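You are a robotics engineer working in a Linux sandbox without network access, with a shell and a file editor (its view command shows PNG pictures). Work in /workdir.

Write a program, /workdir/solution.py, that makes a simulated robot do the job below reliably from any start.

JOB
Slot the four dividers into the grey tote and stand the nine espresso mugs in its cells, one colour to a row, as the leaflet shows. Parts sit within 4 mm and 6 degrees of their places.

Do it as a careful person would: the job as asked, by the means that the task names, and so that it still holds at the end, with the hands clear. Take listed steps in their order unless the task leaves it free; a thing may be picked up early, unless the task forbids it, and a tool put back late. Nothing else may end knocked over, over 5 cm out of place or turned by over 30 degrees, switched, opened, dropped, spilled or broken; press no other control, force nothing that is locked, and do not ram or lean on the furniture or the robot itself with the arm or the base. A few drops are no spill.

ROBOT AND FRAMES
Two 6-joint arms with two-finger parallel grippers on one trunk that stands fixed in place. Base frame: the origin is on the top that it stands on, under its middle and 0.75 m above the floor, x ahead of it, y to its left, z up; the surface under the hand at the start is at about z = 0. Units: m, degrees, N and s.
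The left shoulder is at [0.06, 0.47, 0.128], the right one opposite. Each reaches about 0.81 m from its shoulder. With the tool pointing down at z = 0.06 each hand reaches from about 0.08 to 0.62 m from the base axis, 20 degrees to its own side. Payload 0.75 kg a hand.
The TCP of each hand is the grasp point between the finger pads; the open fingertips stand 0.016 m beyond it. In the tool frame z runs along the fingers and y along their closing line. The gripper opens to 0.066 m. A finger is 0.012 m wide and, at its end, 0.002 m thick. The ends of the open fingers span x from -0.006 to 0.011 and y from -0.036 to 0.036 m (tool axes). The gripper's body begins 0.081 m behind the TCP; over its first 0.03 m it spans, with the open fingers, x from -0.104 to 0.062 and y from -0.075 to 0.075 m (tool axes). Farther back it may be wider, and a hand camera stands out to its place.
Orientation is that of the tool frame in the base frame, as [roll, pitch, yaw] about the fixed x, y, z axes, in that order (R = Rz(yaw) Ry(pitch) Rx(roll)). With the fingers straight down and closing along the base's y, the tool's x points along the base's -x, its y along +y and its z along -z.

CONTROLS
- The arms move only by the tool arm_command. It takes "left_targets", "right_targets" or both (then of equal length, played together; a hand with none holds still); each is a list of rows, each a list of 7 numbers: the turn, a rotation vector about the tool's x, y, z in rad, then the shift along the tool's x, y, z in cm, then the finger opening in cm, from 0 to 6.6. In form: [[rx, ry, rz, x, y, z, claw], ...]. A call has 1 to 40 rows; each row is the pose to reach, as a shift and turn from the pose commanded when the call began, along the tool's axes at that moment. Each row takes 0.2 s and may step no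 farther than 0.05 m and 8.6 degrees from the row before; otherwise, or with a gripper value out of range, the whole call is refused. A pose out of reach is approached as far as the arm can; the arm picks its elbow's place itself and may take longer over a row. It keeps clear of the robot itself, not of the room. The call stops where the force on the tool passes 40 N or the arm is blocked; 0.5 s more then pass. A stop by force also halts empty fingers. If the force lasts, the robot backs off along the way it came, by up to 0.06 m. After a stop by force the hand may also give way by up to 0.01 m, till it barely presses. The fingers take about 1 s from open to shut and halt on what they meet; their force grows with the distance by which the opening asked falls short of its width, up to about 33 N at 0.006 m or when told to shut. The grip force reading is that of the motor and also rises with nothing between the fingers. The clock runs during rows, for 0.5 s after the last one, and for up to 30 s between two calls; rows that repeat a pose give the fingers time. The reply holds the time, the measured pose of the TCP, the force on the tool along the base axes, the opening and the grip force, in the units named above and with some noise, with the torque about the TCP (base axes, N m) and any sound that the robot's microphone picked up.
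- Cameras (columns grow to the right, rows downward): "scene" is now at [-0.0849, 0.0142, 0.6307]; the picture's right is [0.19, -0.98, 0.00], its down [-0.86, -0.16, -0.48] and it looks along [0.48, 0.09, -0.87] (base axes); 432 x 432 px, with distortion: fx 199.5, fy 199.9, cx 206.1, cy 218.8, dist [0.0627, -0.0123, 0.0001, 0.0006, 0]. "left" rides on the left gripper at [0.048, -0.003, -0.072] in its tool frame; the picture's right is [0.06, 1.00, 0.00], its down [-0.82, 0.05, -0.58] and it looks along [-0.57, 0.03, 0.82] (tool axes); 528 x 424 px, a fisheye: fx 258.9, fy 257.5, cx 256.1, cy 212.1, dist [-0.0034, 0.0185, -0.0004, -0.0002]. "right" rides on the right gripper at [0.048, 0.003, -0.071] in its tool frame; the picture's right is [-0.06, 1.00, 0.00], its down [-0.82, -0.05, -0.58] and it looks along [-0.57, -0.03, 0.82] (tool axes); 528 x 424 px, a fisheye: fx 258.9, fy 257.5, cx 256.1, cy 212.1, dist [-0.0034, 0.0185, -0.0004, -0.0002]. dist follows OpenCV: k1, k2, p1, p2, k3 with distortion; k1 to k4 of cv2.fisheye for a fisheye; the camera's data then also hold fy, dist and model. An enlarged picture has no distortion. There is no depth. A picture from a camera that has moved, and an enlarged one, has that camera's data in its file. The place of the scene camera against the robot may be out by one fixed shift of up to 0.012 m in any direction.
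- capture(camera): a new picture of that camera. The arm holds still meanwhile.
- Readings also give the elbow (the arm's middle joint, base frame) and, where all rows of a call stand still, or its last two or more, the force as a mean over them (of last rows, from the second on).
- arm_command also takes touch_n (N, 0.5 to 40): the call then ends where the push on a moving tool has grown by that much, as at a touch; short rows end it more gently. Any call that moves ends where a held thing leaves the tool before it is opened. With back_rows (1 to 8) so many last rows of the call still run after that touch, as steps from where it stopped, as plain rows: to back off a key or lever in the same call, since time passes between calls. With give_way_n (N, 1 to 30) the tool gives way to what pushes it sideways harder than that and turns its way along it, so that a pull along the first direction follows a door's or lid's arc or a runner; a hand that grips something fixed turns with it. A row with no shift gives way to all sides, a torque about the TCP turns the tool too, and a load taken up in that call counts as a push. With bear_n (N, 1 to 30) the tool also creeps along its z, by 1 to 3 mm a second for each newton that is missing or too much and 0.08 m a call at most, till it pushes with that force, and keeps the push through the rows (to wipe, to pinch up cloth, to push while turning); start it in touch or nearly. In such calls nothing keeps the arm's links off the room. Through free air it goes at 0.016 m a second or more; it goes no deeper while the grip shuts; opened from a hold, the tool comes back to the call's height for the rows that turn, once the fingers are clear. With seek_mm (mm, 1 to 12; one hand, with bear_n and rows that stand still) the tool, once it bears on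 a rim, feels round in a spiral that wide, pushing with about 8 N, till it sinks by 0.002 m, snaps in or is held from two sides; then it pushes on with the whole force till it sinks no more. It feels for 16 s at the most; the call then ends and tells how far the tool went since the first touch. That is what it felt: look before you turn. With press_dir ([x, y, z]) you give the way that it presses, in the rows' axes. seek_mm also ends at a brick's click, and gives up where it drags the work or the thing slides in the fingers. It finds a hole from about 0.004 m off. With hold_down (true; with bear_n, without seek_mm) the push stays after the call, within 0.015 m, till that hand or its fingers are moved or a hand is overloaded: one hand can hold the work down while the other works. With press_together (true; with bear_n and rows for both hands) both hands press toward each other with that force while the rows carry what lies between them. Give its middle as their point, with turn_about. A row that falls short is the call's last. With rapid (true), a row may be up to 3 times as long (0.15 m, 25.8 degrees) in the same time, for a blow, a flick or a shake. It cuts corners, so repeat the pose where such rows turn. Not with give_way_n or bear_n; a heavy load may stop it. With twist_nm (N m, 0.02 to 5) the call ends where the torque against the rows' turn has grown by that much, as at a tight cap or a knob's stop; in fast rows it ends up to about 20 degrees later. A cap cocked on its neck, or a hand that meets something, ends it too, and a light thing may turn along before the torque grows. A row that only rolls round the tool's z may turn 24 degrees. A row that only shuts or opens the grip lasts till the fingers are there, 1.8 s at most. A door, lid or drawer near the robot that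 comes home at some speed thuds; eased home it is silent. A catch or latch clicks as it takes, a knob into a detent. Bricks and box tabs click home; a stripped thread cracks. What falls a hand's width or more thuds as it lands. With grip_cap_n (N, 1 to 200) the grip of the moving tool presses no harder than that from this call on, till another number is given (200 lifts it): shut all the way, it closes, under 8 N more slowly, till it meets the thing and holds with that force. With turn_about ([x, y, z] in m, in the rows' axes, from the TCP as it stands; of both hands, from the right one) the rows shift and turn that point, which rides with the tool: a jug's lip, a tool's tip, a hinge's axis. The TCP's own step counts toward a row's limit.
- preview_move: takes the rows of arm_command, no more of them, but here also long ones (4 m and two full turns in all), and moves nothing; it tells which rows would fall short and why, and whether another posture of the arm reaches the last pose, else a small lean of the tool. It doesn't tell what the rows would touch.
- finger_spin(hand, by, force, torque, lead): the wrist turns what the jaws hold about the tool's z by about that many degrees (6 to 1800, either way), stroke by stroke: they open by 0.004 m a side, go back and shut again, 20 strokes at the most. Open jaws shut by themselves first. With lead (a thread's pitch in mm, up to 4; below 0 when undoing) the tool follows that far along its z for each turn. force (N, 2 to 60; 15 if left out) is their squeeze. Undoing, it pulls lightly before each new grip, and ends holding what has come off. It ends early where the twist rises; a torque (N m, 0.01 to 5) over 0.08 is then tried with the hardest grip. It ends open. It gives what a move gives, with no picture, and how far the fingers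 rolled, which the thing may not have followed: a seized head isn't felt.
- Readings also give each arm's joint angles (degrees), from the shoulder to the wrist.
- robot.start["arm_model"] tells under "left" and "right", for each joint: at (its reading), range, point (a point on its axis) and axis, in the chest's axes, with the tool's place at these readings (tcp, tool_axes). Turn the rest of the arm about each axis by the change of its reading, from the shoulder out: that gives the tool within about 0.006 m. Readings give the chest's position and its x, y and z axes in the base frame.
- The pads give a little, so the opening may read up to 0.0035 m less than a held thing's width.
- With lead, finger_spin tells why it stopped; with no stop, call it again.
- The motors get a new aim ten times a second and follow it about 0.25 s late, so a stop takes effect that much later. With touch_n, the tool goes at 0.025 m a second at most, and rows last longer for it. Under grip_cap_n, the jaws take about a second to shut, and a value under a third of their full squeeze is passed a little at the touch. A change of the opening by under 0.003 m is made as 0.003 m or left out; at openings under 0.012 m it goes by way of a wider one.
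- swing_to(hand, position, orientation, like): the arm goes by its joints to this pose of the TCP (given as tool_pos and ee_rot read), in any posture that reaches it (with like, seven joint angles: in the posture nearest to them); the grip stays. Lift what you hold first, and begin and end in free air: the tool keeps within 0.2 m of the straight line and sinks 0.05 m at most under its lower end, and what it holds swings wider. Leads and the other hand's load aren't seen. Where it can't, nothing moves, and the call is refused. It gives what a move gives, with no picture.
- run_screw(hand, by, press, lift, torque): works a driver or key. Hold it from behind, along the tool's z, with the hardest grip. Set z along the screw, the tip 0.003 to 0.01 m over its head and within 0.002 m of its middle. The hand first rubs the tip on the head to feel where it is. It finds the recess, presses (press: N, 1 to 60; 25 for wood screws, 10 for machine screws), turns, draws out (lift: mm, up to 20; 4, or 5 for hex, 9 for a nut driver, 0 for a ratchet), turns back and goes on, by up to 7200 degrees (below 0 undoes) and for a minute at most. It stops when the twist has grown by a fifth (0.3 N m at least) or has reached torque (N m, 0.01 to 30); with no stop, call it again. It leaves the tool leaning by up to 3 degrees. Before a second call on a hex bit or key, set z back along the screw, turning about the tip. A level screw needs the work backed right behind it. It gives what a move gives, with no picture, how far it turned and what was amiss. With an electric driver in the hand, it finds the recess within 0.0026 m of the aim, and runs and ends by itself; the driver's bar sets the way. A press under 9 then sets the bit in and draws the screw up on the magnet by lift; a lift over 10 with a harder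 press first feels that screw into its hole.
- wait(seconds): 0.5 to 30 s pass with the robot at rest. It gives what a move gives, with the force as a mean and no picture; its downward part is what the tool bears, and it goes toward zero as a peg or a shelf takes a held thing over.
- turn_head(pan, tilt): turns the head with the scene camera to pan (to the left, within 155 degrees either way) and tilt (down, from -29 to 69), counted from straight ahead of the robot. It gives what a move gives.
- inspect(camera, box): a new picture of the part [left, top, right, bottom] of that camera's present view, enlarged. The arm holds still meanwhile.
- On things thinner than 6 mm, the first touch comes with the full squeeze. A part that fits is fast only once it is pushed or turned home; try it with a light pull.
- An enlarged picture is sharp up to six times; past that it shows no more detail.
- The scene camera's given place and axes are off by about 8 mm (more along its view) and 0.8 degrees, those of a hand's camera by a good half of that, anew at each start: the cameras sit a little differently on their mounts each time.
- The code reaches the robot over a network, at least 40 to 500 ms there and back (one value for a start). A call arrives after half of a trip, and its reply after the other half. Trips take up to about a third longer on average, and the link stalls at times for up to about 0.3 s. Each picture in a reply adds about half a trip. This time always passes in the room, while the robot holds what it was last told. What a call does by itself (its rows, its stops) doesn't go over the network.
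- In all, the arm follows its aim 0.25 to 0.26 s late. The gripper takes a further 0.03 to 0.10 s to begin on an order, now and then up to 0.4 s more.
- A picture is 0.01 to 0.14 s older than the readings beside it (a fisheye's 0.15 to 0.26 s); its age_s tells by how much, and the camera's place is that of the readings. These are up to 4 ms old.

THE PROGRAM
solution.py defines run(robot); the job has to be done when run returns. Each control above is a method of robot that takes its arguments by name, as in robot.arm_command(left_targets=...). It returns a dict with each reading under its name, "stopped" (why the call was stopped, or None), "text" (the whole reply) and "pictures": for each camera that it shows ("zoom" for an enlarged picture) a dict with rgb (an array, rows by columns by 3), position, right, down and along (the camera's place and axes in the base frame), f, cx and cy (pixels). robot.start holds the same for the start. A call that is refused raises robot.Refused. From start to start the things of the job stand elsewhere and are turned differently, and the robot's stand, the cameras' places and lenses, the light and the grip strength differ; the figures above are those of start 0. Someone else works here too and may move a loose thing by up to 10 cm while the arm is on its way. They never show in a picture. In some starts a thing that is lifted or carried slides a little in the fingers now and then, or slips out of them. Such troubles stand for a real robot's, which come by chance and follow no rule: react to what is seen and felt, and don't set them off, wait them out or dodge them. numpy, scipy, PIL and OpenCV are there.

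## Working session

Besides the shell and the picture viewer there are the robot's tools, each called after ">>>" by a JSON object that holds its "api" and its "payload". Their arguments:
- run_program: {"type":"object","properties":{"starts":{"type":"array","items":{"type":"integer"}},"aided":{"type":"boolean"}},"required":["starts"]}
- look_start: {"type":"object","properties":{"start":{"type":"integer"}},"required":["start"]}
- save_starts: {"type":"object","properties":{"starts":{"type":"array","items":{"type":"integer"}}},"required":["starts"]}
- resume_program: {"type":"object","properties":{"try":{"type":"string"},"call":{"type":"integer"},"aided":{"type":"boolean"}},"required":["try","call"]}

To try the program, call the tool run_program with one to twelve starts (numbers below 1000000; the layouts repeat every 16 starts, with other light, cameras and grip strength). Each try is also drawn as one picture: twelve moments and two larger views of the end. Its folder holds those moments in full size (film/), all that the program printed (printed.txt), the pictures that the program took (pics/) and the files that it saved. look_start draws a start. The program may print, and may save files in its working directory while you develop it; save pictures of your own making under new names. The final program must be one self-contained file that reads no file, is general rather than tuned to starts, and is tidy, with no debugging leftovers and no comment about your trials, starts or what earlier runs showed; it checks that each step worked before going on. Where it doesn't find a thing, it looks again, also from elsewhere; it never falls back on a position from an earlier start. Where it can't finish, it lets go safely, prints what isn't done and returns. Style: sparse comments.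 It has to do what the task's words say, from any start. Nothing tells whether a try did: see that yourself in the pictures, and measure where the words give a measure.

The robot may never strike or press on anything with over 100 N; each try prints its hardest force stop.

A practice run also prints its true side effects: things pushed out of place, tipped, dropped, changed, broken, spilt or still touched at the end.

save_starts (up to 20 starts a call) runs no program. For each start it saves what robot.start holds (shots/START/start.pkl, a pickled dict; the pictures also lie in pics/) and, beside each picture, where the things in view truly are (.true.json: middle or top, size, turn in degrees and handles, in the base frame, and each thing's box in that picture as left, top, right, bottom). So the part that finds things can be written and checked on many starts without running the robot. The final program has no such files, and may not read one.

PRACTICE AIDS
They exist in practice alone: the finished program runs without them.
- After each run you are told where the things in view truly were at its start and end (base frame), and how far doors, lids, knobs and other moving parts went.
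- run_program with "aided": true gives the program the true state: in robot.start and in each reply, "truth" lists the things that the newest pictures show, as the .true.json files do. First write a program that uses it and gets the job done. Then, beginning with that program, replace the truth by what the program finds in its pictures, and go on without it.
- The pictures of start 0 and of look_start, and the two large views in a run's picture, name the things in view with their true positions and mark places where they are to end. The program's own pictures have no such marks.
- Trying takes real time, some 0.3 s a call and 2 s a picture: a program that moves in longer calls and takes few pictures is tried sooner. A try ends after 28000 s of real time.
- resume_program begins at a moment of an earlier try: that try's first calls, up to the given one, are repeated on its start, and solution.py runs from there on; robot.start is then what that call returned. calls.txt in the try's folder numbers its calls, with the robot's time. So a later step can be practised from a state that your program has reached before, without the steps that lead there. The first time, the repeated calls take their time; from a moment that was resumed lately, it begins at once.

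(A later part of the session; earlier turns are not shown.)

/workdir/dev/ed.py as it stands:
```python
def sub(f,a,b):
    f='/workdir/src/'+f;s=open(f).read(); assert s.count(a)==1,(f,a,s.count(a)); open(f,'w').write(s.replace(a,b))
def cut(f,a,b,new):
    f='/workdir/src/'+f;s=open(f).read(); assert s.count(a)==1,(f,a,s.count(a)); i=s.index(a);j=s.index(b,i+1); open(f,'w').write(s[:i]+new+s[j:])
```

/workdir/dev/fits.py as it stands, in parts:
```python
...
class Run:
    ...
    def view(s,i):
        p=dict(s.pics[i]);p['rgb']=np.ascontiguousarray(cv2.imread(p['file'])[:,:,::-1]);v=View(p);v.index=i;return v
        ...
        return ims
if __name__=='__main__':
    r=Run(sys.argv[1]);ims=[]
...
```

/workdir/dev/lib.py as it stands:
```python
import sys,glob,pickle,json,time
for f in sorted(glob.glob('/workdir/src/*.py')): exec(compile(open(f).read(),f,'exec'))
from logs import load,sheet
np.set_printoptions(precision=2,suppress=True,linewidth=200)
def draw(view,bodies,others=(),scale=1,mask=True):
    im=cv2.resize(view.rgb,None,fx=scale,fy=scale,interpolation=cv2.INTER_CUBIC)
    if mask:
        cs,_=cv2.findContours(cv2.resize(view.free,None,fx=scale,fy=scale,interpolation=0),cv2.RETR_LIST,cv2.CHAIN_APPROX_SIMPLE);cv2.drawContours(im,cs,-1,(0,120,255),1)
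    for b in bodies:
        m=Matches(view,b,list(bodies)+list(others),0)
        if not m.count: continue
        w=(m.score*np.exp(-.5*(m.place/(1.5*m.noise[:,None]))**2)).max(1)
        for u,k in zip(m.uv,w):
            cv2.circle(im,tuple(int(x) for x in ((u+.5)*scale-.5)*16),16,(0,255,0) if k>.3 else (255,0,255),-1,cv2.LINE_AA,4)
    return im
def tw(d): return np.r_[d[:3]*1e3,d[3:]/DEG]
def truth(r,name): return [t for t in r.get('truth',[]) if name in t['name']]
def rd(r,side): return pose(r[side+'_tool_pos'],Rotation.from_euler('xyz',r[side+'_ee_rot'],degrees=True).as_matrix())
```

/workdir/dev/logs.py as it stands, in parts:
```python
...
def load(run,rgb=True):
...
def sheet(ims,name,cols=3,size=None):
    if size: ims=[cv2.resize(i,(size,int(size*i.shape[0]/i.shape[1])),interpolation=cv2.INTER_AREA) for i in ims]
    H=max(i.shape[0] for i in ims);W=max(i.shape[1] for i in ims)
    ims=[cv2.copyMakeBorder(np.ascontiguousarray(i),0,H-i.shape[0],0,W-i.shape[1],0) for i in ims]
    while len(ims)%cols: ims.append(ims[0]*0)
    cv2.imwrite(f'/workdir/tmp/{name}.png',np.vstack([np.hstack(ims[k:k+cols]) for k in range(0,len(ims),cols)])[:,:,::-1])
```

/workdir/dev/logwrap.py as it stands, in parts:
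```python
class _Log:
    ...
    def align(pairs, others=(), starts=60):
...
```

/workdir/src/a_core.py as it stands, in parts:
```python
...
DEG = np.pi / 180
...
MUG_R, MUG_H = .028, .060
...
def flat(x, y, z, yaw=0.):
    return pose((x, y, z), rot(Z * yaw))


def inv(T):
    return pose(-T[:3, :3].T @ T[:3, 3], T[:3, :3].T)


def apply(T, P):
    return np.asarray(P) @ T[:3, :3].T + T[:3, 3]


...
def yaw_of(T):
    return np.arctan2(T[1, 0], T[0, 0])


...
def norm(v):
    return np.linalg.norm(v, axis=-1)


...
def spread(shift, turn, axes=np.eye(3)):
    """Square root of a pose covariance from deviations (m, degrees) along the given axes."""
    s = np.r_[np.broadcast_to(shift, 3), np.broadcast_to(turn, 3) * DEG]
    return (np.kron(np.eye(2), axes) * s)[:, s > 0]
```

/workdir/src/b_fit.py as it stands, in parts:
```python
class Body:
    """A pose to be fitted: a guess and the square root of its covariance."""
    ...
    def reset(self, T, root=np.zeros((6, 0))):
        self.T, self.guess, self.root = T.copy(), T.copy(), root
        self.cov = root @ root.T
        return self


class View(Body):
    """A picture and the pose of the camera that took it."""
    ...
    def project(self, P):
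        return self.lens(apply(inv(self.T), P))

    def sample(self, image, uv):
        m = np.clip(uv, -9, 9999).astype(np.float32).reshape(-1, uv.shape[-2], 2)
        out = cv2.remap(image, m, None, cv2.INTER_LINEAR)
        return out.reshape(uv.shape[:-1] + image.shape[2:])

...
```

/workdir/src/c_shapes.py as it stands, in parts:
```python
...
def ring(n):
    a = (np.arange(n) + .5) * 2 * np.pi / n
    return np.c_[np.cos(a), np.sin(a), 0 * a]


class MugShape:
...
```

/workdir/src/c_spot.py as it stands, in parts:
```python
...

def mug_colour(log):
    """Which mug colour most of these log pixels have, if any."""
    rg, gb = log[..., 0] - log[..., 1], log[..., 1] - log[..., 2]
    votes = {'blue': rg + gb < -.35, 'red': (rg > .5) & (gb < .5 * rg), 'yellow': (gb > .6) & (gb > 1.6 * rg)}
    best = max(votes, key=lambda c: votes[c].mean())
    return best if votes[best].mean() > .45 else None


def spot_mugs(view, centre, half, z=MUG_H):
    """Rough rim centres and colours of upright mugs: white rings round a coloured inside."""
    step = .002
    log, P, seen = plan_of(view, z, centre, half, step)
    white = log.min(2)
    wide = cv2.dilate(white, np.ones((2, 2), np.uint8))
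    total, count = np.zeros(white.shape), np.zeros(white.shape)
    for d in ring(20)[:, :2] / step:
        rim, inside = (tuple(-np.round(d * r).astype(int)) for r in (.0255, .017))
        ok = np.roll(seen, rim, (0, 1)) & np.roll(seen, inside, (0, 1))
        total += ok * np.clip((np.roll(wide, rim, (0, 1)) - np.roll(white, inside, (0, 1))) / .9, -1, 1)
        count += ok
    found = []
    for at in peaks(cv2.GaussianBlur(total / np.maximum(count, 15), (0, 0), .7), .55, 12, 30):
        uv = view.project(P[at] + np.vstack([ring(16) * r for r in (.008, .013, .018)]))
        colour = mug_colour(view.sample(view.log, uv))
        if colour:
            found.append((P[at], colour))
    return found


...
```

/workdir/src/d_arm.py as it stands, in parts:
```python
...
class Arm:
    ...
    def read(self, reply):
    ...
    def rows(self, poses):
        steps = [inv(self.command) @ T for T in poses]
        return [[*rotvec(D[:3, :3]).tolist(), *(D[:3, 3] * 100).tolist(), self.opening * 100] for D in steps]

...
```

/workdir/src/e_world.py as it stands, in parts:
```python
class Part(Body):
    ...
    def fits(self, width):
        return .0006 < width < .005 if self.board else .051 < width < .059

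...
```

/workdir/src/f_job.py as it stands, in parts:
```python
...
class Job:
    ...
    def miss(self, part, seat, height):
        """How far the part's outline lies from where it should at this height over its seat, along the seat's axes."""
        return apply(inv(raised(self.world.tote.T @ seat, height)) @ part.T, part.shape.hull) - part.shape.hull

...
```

```bash
cd /workdir && grep -n "PLAN\|TROUBLE\|fetch" runs/015_start8/out.txt | tail -40; echo; grep -n "PLAN\|TROUBLE" runs/015_start13/out.txt | tail -12; echo; grep -n "PLAN\|TROUBLE" runs/015_start4/out.txt | head -50
```

```text
393:[946 t=1140] PLAN red 0 [450.4 151.8] -24 left turn 16 lean 31 shift -6 final 5.0s
394:[946 t=1140] fetch left red 
395:[956 t=1157] PLAN red 0 [450.4 151.5] -24 left turn 16 lean 31 shift -6 final 4.8s
396:[956 t=1157] fetch left red 
397:[965 t=1165] PLAN red 0 [450.4 151.5] -24 left turn 16 lean 31 shift -6 final 4.9s
398:[965 t=1165] fetch left red 
399:[974 t=1174] PLAN red 0 [450.3 151.5] -24 left turn 16 lean 31 shift -6 final 4.4s
400:[974 t=1174] fetch left red 
401:[983 t=1182] PLAN red 0 [450.3 151.5] -24 left turn 16 lean 31 shift -6 final 4.8s
402:[983 t=1182] fetch left red 
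403:[992 t=1190] PLAN red 0 [450.3 151.5] -24 left turn 16 lean 31 shift -6 final 4.9s
404:[992 t=1190] fetch left red 
405:[1001 t=1198] PLAN red 0 [450.3 151.5] -24 left turn 16 lean 31 shift -6 final 4.5s
406:[1001 t=1198] fetch left red 
407:[1010 t=1206] PLAN red 0 [450.3 151.5] -24 left turn 16 lean 31 shift -6 final 4.4s
408:[1010 t=1206] fetch left red 
409:[1019 t=1214] PLAN red 0 [450.3 151.5] -24 left turn 16 lean 31 shift -6 final 4.9s
410:[1019 t=1214] fetch left red 
411:[1028 t=1223] PLAN red 0 [450.3 151.5] -24 left turn 16 lean 31 shift -6 final 4.4s
412:[1028 t=1223] fetch left red 
413:[1037 t=1231] PLAN red 0 [450.3 151.5] -24 left turn 16 lean 31 shift -6 final 4.7s
414:[1037 t=1231] fetch left red 
415:[1046 t=1239] PLAN red 0 [450.4 151.5] -24 left turn 16 lean 31 shift -6 final 4.3s
416:[1046 t=1239] fetch left red 
417:[1055 t=1247] PLAN red 0 [450.4 151.5] -24 left turn 16 lean 31 shift -6 final 4.0s
418:[1055 t=1247] fetch left red 
419:[1064 t=1254] PLAN red 0 [450.4 151.5] -24 left turn 16 lean 31 shift -6 final 4.3s
420:[1064 t=1254] fetch left red 
421:[1073 t=1262] PLAN red 0 [450.4 151.5] -24 left turn 16 lean 31 shift -6 final 4.5s
422:[1073 t=1262] fetch left red 
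423:[1082 t=1270] PLAN red 0 [450.3 151.5] -24 left turn 16 lean 31 shift -6 final 5.0s
424:[1082 t=1270] fetch left red 
425:[1091 t=1278] PLAN red 0 [450.3 151.5] -24 left turn 16 lean 31 shift -6 final 4.7s
426:[1091 t=1278] fetch left red 
427:[1100 t=1286] PLAN red 0 [450.4 151.5] -24 left turn 16 lean 31 shift -6 final 4.7s
428:[1100 t=1286] fetch left red 
429:[1109 t=1295] PLAN red 0 [450.3 151.5] -24 left turn 16 lean 31 shift -6 final 4.7s
430:[1109 t=1295] fetch left red 
431:[1118 t=1303] PLAN red 0 [450.3 151.5] -24 left turn 16 lean 31 shift -6 final 4.1s
432:[1118 t=1303] fetch left red 

511:[1083 t=1355] PLAN red 0 [447.7 143.8] -48 left turn 16 lean 31 shift -6 final 4.0s
513:[1092 t=1363] PLAN red 0 [447.7 143.8] -48 left turn 16 lean 31 shift -6 final 4.4s
515:[1101 t=1372] PLAN red 0 [447.7 143.8] -48 left turn 16 lean 31 shift -6 final 4.0s
517:[1110 t=1380] PLAN red 0 [447.6 143.8] -48 left turn 16 lean 31 shift -6 final 3.9s
519:[1119 t=1388] PLAN red 0 [447.6 143.8] -48 left turn 16 lean 31 shift -6 final 4.0s
521:[1128 t=1396] PLAN red 0 [447.6 143.8] -48 left turn 16 lean 31 shift -6 final 4.3s
523:[1137 t=1405] PLAN red 0 [447.6 143.8] -48 left turn 16 lean 31 shift -6 final 4.2s
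525:[1146 t=1413] PLAN red 0 [447.6 143.8] -48 left turn 16 lean 31 shift -6 final 4.3s
527:[1155 t=1422] PLAN red 0 [447.6 143.8] -48 left turn 16 lean 31 shift -6 final 4.0s
529:[1164 t=1430] PLAN red 0 [447.6 143.8] -48 left turn 16 lean 31 shift -6 final 3.8s
531:[1173 t=1438] PLAN red 0 [447.6 143.8] -48 left turn 16 lean 31 shift -6 final 4.3s
533:[1182 t=1446] PLAN red 0 [447.6 143.8] -48 left turn 16 lean 31 shift -6 final 4.3s

17:[42 t=68] PLAN long 0 [ 334.8 -288.9] -0 right turn 180 lean 0 shift 3 final 0.0s
38:[90 t=143] PLAN long 1 [ 335.6 -359.2] -0 right turn 0 lean 0 shift -3 final 0.0s
59:[139 t=225] PLAN short 0 [ 335.  -254.1] -1 right turn 0 lean 0 shift -17 final 0.1s
78:[182 t=292] PLAN short 1 [ 336.  -324.8] -0 right turn 0 lean 0 shift -3 final 0.0s
99:[237 t=365] PLAN blue 0 [151.7 -77.4] -96 right turn 8 lean 0 shift -3 final 1.0s
118:[274 t=423] PLAN blue 1 [362.6 310.4] -124 left turn 8 lean 31 shift -6 final 2.8s
120:[286 t=445] PLAN blue 1 [362.6 310.4] -124 left turn 8 lean 31 shift -6 final 3.2s
122:[295 t=454] PLAN blue 1 [362.7 310.4] -124 left turn 8 lean 31 shift -6 final 2.7s
124:[304 t=464] PLAN blue 1 [362.6 310.4] -124 left turn 8 lean 31 shift -6 final 2.7s
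126:[313 t=473] PLAN blue 1 [362.6 310.4] -124 left turn 8 lean 31 shift -6 final 2.8s
128:[322 t=482] PLAN blue 1 [362.6 310.4] -124 left turn 8 lean 31 shift -6 final 2.5s
130:[331 t=491] PLAN blue 1 [362.6 310.4] -124 left turn 8 lean 31 shift -6 final 2.6s
132:[340 t=500] PLAN blue 1 [362.6 310.4] -124 left turn 8 lean 31 shift -6 final 2.5s
134:[349 t=509] PLAN blue 1 [362.6 310.4] -124 left turn 8 lean 31 shift -6 final 2.5s
136:[358 t=518] PLAN blue 1 [362.6 310.4] -124 left turn 8 lean 31 shift -6 final 2.5s
138:[367 t=528] PLAN blue 1 [362.6 310.4] -124 left turn 8 lean 31 shift -6 final 3.2s
140:[376 t=537] PLAN blue 1 [362.7 310.4] -124 left turn 8 lean 31 shift -6 final 3.3s
142:[385 t=547] PLAN blue 1 [362.6 310.4] -124 left turn 8 lean 31 shift -6 final 3.1s
144:[394 t=557] PLAN blue 1 [362.6 310.4] -124 left turn 8 lean 31 shift -6 final 3.1s
146:[403 t=566] PLAN blue 1 [362.6 310.4] -124 left turn 8 lean 31 shift -6 final 2.9s
148:[412 t=576] PLAN blue 1 [362.6 310.4] -124 left turn 8 lean 31 shift -6 final 2.8s
150:[421 t=585] PLAN blue 1 [362.7 310.4] -124 left turn 8 lean 31 shift -6 final 2.9s
152:[430 t=594] PLAN blue 1 [362.6 310.4] -124 left turn 8 lean 31 shift -6 final 2.9s
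154:[439 t=604] PLAN blue 1 [362.6 310.4] -124 left turn 8 lean 31 shift -6 final 3.0s
156:[448 t=613] PLAN yellow 0 [ 73.3 126.8] -124 right turn 24 lean -22 shift -0 final 3.6s
184:[495 t=688] PLAN yellow 1 [326.3 122.6] 12 left turn 8 lean 22 shift -5 final 1.6s
212:[542 t=766] PLAN yellow 2 [461.2 216.8] -48 left turn 0 lean 12 shift -4 final 1.2s
242:[595 t=863] PLAN red 0 [134.9 267.1] -112 left turn 0 lean 0 shift -3 stage [150.   0.] 4.4s
251:[626 t=924] PLAN red 0 [150.1   0.5] -180 right turn 16 lean 0 shift -3 final 4.0s
274:[668 t=993] PLAN red 1 [428.3 121.3] -36 left turn 16 lean 12 shift -4 final 2.2s
279:TROUBLE [681] left arm: stopped in row 8 (left hand): the held thing left the tool; the commanded pose is now the measured one
284:[705 t=1053] PLAN red 1 [430.  121.4] -37 left turn 16 lean 12 shift -4 final 3.8s
311:[751 t=1132] PLAN red 2 [258.9 290.6] -168 left turn 8 lean 0 shift -3 final 1.8s
344:[803 t=1219] PLAN red 2 [288.5  12.5] -49 left turn 8 lean 22 shift -5 final 5.5s
384:[856 t=1311] PLAN blue 1 [359.  309.3] 16 left turn 8 lean 31 shift -6 final 2.8s
386:[866 t=1329] PLAN blue 1 [543.9 320.6] -164 left turn 0 lean 0 shift -3 stage [150.   0.] 2.1s
393:[897 t=1391] PLAN blue 1 [149.8  -1. ] -180 right turn 8 lean 0 shift -3 final 1.9s
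431:[951 t=1475] PLAN blue 1 [439.4 -62.9] -49 right turn 8 lean 12 shift -4 final 3.0s
457:[991 t=1531] PLAN blue 2 [362.6 310.4] -124 left turn 8 lean 12 shift -4 final 1.0s
```

```bash
cd /workdir/dev && cat > t27.py <<'EOF'
from fits import *
out=[]
for run in sorted(glob.glob('../runs/015_*')):
    r=Run(run);done=set()
    for n,f in r.fits.items():
        if f['who']!='find_mugs': continue
        o=f['objs'][f['pairs'][0][0]]
        if o['index'] in done: continue
        done.add(o['index'])
        if r.pics[o['index']].get('model')!='fisheye' and len(done)>12: continue
        v=r.view(o['index']);v.reset(o['guess']);v.free=cv2.imdecode(o['free'],0)
        tr=[t for t in r.truth[o['index']].get('truth',[]) if 'mug' in t['name']]
        out.append((run,o['index'],o['guess'],o['free'],[(t['name'].split()[0],t['centre'],t['yaw']) for t in tr],r.pics[o['index']]))
    print(run,len(done))
pickle.dump(out,open('../tmp/mugviews.pkl','wb'))
print(len(out))
EOF
time python3 t27.py
```

```text
../runs/015_start10 96
../runs/015_start11 109
../runs/015_start13 424
../runs/015_start14 592
../runs/015_start15 90
../runs/015_start2 344
../runs/015_start3 175
../runs/015_start4 211
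../runs/015_start6 77
../runs/015_start7 73
../runs/015_start8 411
../runs/015_start9 217
659
real	0m10.986s
user	0m10.198s
sys	0m0.814s
```

```bash
cd /workdir/dev && cat > t28.py <<'EOF'
from fits import *
D=pickle.load(open('../tmp/mugviews.pkl','rb'))
def mk(d):
    p=dict(d[5]);p['rgb']=np.ascontiguousarray(cv2.imread(p['file'])[:,:,::-1]);v=View(p);v.reset(d[2]);v.free=cv2.imdecode(d[3],0);return v
if __name__=='__main__':
  last={};miss=[];false=[];tot=0;ims=[];fims=[]
  for d in D:
    key=(d[0],tuple(np.round(d[2][:3,3],2)),d[5]['f']//50,d[5]['cx']//30)
    if key in last: continue
    last[key]=1
    v=mk(d)
    ray=v.T[:3,2];c=v.T[:3,3]+ray*(MUG_H-v.T[2,3])/ray[2]
    if not v.fisheye:
        uv=np.array(v.rgb.shape[1::-1])/2;ray=v.T[:3,:3]@np.r_[(uv-v.centre)/v.focal,1];c=v.T[:3,3]+ray*(MUG_H-v.T[2,3])/ray[2]
    half=.16 if v.fisheye else .22
    found=spot_mugs(v,c,half)
    tr=[(k,np.array(p)-.0085*np.array([np.cos(y*DEG),np.sin(y*DEG),0])) for k,p,y in d[4] if p[2]<.04 and p[2]>.0285]
    allm=[(k,np.array(p)) for k,p,y in d[4]]
    for k,p in tr:
        rim=np.r_[p[:2],MUG_H]+ring(12)*MUG_R
        if np.abs(p[:2]-c[:2]).max()>half-.04 or v.sample(v.free,v.project(rim)).mean()<.9: continue
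        tot+=1
        near=[f for f in found if norm(f[0][:2]-p[:2])<.03]
        if not near or near[0][1]!=k:
            uv=v.project(np.r_[p[:2],MUG_H][None])[0];s=int(np.ptp(v.project(rim),axis=0).max())
            im=cv2.resize(cv2.getRectSubPix(v.rgb,(2*s,2*s),tuple(map(float,uv))),(160,160));cv2.putText(im,f'{d[0][-7:]} {d[1]}',(2,12),0,.4,(0,255,0),1);ims.append(im)
            miss.append((d[0],d[1],k,near and near[0][1]))
    for P,k in found:
        if not any(norm(P[:2]-p[:2])<.04 for _,p in allm):
            rim=P+ring(12)*MUG_R
            m=Body(flat(*P),spread([.003,.003,0],0),MugShape('rings'));sh=align([(v,m)],starts=10)[v,m][0]
            if sh<.35: continue
            uv=v.project(P[None])[0];s=int(np.ptp(v.project(rim),axis=0).max())
            im=cv2.resize(cv2.getRectSubPix(v.rgb,(2*s,2*s),tuple(map(float,uv))),(160,160));cv2.putText(im,f'F{d[0][-7:]} {d[1]} {sh:.2f}',(2,12),0,.4,(255,0,255),1);fims.append(im)
            false.append((d[0],d[1],k))
  print(len(last),tot,len(miss),len(false));print(miss[:40]);print(false[:20])
  sheet((ims[:40]+fims[:20]) or [np.zeros((9,9,3),np.uint8)],'a',10)
EOF
time python3 t28.py
```

```text
244 415 81 38
[('../runs/015_start10', 164, 'blue', []), ('../runs/015_start10', 268, 'yellow', []), ('../runs/015_start11', 349, 'red', []), ('../runs/015_start13', 281, 'red', []), ('../runs/015_start13', 313, 'red', []), ('../runs/015_start14', 135, 'blue', []), ('../runs/015_start14', 251, 'yellow', []), ('../runs/015_start14', 259, 'yellow', []), ('../runs/015_start14', 267, 'yellow', []), ('../runs/015_start14', 307, 'yellow', []), ('../runs/015_start14', 660, 'yellow', []), ('../runs/015_start15', 7, 'blue', []), ('../runs/015_start15', 7, 'blue', []), ('../runs/015_start15', 7, 'yellow', []), ('../runs/015_start15',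 7, 'red', []), ('../runs/015_start15', 8, 'red', []), ('../runs/015_start15', 9, 'blue', []), ('../runs/015_start15', 9, 'red', []), ('../runs/015_start15', 10, 'yellow', []), ('../runs/015_start15', 108, 'blue', []), ('../runs/015_start15', 108, 'blue', []), ('../runs/015_start15', 127, 'blue', []), ('../runs/015_start15', 137, 'blue', []), ('../runs/015_start15', 156, 'blue', []), ('../runs/015_start15', 178, 'yellow', []), ('../runs/015_start15', 178, 'red', []), ('../runs/015_start15', 227, 'yellow', []), ('../runs/015_start15', 235, 'yellow', []), ('../runs/015_start15', 254, 'yellow', []), ('../runs/015_start15', 254, 'red', []), ('../runs/015_start15', 281, 'red', []), ('../runs/015_start15', 310, 'red', []), ('../runs/015_start15', 329, 'red', []), ('../runs/015_start2', 7, 'yellow', []), ('../runs/015_start2', 7, 'yellow', []), ('../runs/015_start2', 7, 'red', []), ('../runs/015_start2', 7, 'red', []), ('../runs/015_start2', 7, 'red', []), ('../runs/015_start2', 8, 'blue', []), ('../runs/015_start2', 8, 'blue', [])]
[('../runs/015_start15', 7, 'red'), ('../runs/015_start15', 9, 'red'), ('../runs/015_start15', 108, 'blue'), ('../runs/015_start15', 254, 'red'), ('../runs/015_start15', 310, 'red'), ('../runs/015_start2', 7, 'red'), ('../runs/015_start2', 7, 'red'), ('../runs/015_start2', 8, 'blue'), ('../runs/015_start2', 8, 'blue'), ('../runs/015_start2', 9, 'yellow'), ('../runs/015_start2', 9, 'blue'), ('../runs/015_start2', 9, 'red'), ('../runs/015_start2', 100, 'blue'), ('../runs/015_start2', 100, 'blue'), ('../runs/015_start2', 119, 'blue'), ('../runs/015_start2', 161, 'red'), ('../runs/015_start2', 171, 'yellow'), ('../runs/015_start2', 190, 'red'), ('../runs/015_start2', 232, 'red'), ('../runs/015_start2', 260, 'red')]
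real	0m5.465s
user	0m5.350s
sys	0m0.316s
```

View /workdir/tmp/a.png

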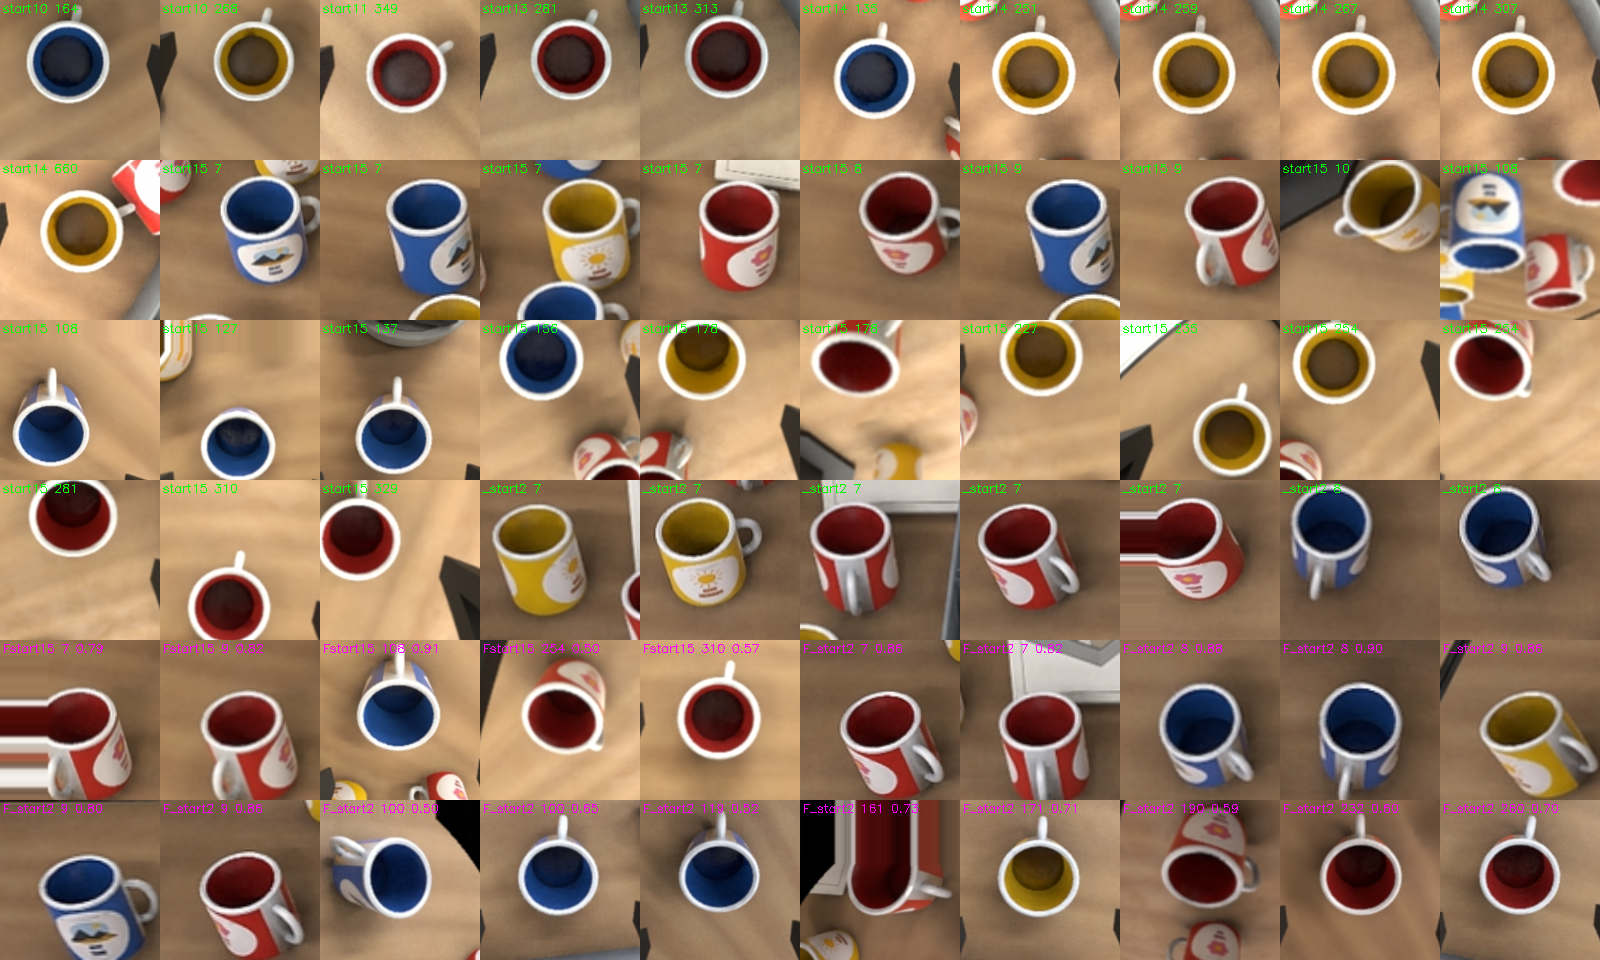

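```bash
cd /workdir/dev && cat > t29.py <<'EOF'
from lib import *
for run in sorted(glob.glob('../runs/015_*')):
    L=load(run,rgb=False);last=None
    for n,kw,r in L:
        t=truth(r,'grey tote')
        if t: last=t[0]
        if n=='note' and kw['name']=='world':
            print(run[-7:],kw['tote'][:3,3]*1e3,np.array(last['centre'])*1e3,'d',(kw['tote'][:2,3]-last['centre'][:2])*1e3,'%.1f'%(yaw_of(kw['tote'])/DEG),last['yaw'],L[0][2]['chest position'],L[0][2]['pictures']['scene']['position']);break
EOF
python3 t29.py
```

```text
start10 [357.99 -95.5    0.  ] [342. -96.  28.] d [15.99  0.5 ] -83.0 -82.0 [-0.0002, 0.0, 0.1279] [-0.08  0.01  0.63]
start11 [350.92 -43.84   0.  ] [345. -43.  28.] d [ 5.92 -0.84] -92.5 -92.0 [-0.0, -0.0001, 0.1278] [-0.09  0.01  0.63]
start13 [379.35 -53.68   0.  ] [368. -43.  28.] d [ 11.35 -10.68] -87.3 -87.0 [0.0001, -0.0001, 0.1279] [-0.08  0.01  0.63]
start14 [389.95 -25.66   0.  ] [382. -27.  28.] d [7.95 1.34] -91.9 -92.0 [0.0001, -0.0, 0.128] [-0.07  0.01  0.65]
start15 [ 353.21 -107.43    0.  ] [ 328. -101.   28.] d [25.21 -6.43] -96.8 -95.0 [0.0001, -0.0, 0.1282] [-0.08  0.01  0.64]
_start2 [416.29 -61.92   0.  ] [384. -84.  28.] d [32.29 22.08] -93.2 -94.0 [0.0001, 0.0002, 0.128] [-0.07 -0.    0.64]
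_start3 [395.87 -28.68   0.  ] [373. -33.  28.] d [22.87  4.32] -94.2 -95.0 [0.0002, -0.0001, 0.128] [-0.08  0.01  0.64]
_start4 [368.99 -72.99   0.  ] [352. -74.  28.] d [16.99  1.01] -88.3 -88.0 [0.0001, 0.0001, 0.1279] [-0.09  0.    0.62]
_start6 [337.62  26.93   0.  ] [326.  28.  28.] d [11.62 -1.07] -87.3 -88.0 [-0.0002, 0.0001, 0.1281] [-0.08  0.02  0.64]
_start7 [404.52 -37.45   0.  ] [383. -38.  28.] d [21.52  0.55] -98.4 -99.0 [0.0001, -0.0001, 0.1279] [-0.07  0.01  0.64]
_start8 [413.67 -46.54   0.  ] [391. -41.  28.] d [22.67 -5.54] -95.6 -95.0 [-0.0, 0.0001, 0.1279] [-0.07  0.01  0.64]
_start9 [350.   -82.76   0.  ] [339. -75.  28.] d [11.   -7.76] -93.2 -93.0 [-0.0001, 0.0, 0.128] [-0.08  0.01  0.63]
```

```bash
cd /workdir/dev && python3 - <<'EOF'
import re
s=open('t27.py').read()
s=s.replace("    r=Run(run);done=set()\n","""    r=Run(run);done=set();last=None
    for n,kw,rep in r.L:
        t=truth(rep,'grey tote')
        if t: last=t[0]
        if n=='note' and kw['name']=='world':
            M=kw['tote']@inv(flat(*last['centre'][:2],0,last['yaw']*DEG));break
""").replace("t['centre'],t['yaw'])","apply(M,t['centre']),t['yaw'])")
open('t27.py','w').write(s)
from ed import *
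cut('c_spot.py','def mug_colour(log):','def spot_mugs','''def paint(log):
    """For each mug colour, which of these log pixels have it."""
    rg, gb = log[..., 0] - log[..., 1], log[..., 1] - log[..., 2]
    return {'blue': rg + gb < -.35, 'red': (rg > .5) & (gb < .5 * rg), 'yellow': (gb > .6) & (gb > 1.6 * rg)}


''')
sub('c_spot.py','''        uv = view.project(P[at] + np.vstack([ring(16) * r for r in (.008, .013, .018)]))
        colour = mug_colour(view.sample(view.log, uv))
        if colour:
            found.append((P[at], colour))
''','''        uv = view.project(P[at] + np.array([ring(16) * r for r in (.008, .013, .017, .0195)]))
        share, colour = max((hits.mean(1).max(), colour) for colour, hits in paint(view.sample(view.log, uv)).items())
        if share > .55:
            found.append((P[at], colour))
''')
EOF
python3 t27.py >/dev/null; python3 t28.py
```

```text
244 395 0 0
[]
[]
```

View /workdir/tmp/a.png

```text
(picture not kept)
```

```bash
cd /workdir/dev && cat > t30.py <<'EOF'
from t28 import *
last={};rows=[]
for d in D:
    key=(d[0],tuple(np.round(d[2][:3,3],2)),d[5]['f']//50,d[5]['cx']//30)
    if key in last: continue
    last[key]=1
    v=mk(d)
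    uv=np.array(v.rgb.shape[1::-1])/2;ray=v.T[:3,:3]@np.r_[(uv-v.centre)/v.focal,1];c=v.T[:3,3]+ray*(MUG_H-v.T[2,3])/ray[2]
    for P,k in spot_mugs(v,c,.16 if v.fisheye else .22):
        L=v.sample(v.log,v.project(P+np.array([ring(16)*r for r in (.008,.013,.017,.0195)])))
        s={c:h.mean(1).max() for c,h in paint(L).items()}
        j=paint(L)[k].mean(1).argmax();m=np.median(L[j],0)
        rows.append((s[k],max(x for c,x in s.items() if c!=k),k,m[0]-m[1],m[1]-m[2],d[0][-7:],d[1]))
for k in ('blue','yellow','red'):
    R=[r for r in rows if r[2]==k];print(k,len(R),'share',np.percentile([r[0] for r in R],[0,2,10]),'second',np.percentile([r[1] for r in R],[90,98,100]),'rg',np.percentile([r[3] for r in R],[0,2,50,98,100]),'gb',np.percentile([r[4] for r in R],[0,2,50,98,100]))
print(sorted(rows)[:5])
EOF
python3 t30.py; ls ../shots | wc -l
```

```text
blue 185 share [0.56 0.75 1.  ] second [0. 0. 0.] rg [-0.81 -0.77 -0.62 -0.28 -0.23] gb [-0.71 -0.68 -0.56 -0.42 -0.3 ]
yellow 218 share [0.56 0.65 1.  ] second [0. 0. 0.] rg [0.06 0.2  0.3  0.42 0.43] gb [0.85 1.04 1.57 1.87 2.05]
red 235 share [0.62 0.62 1.  ] second [0. 0. 0.] rg [0.59 0.74 1.28 1.51 1.56] gb [-0.1  -0.04  0.09  0.21  0.23]
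[(np.float64(0.5625), np.float64(0.0), 'blue', np.float32(-0.27063704), np.float32(-0.53519535), '_start2', 326), (np.float64(0.5625), np.float64(0.0), 'yellow', np.float32(0.1266613), np.float32(1.42641), '_start4', 366), (np.float64(0.5625), np.float64(0.0), 'yellow', np.float32(0.14136457), np.float32(1.561091), '_start4', 383), (np.float64(0.5625), np.float64(0.0), 'yellow', np.float32(0.22091103), np.float32(0.8475318), 'start10', 164), (np.float64(0.5625), np.float64(0.0), 'yellow', np.float32(0.3116331), np.float32(1.0676246), '_start6', 10)]
16
```

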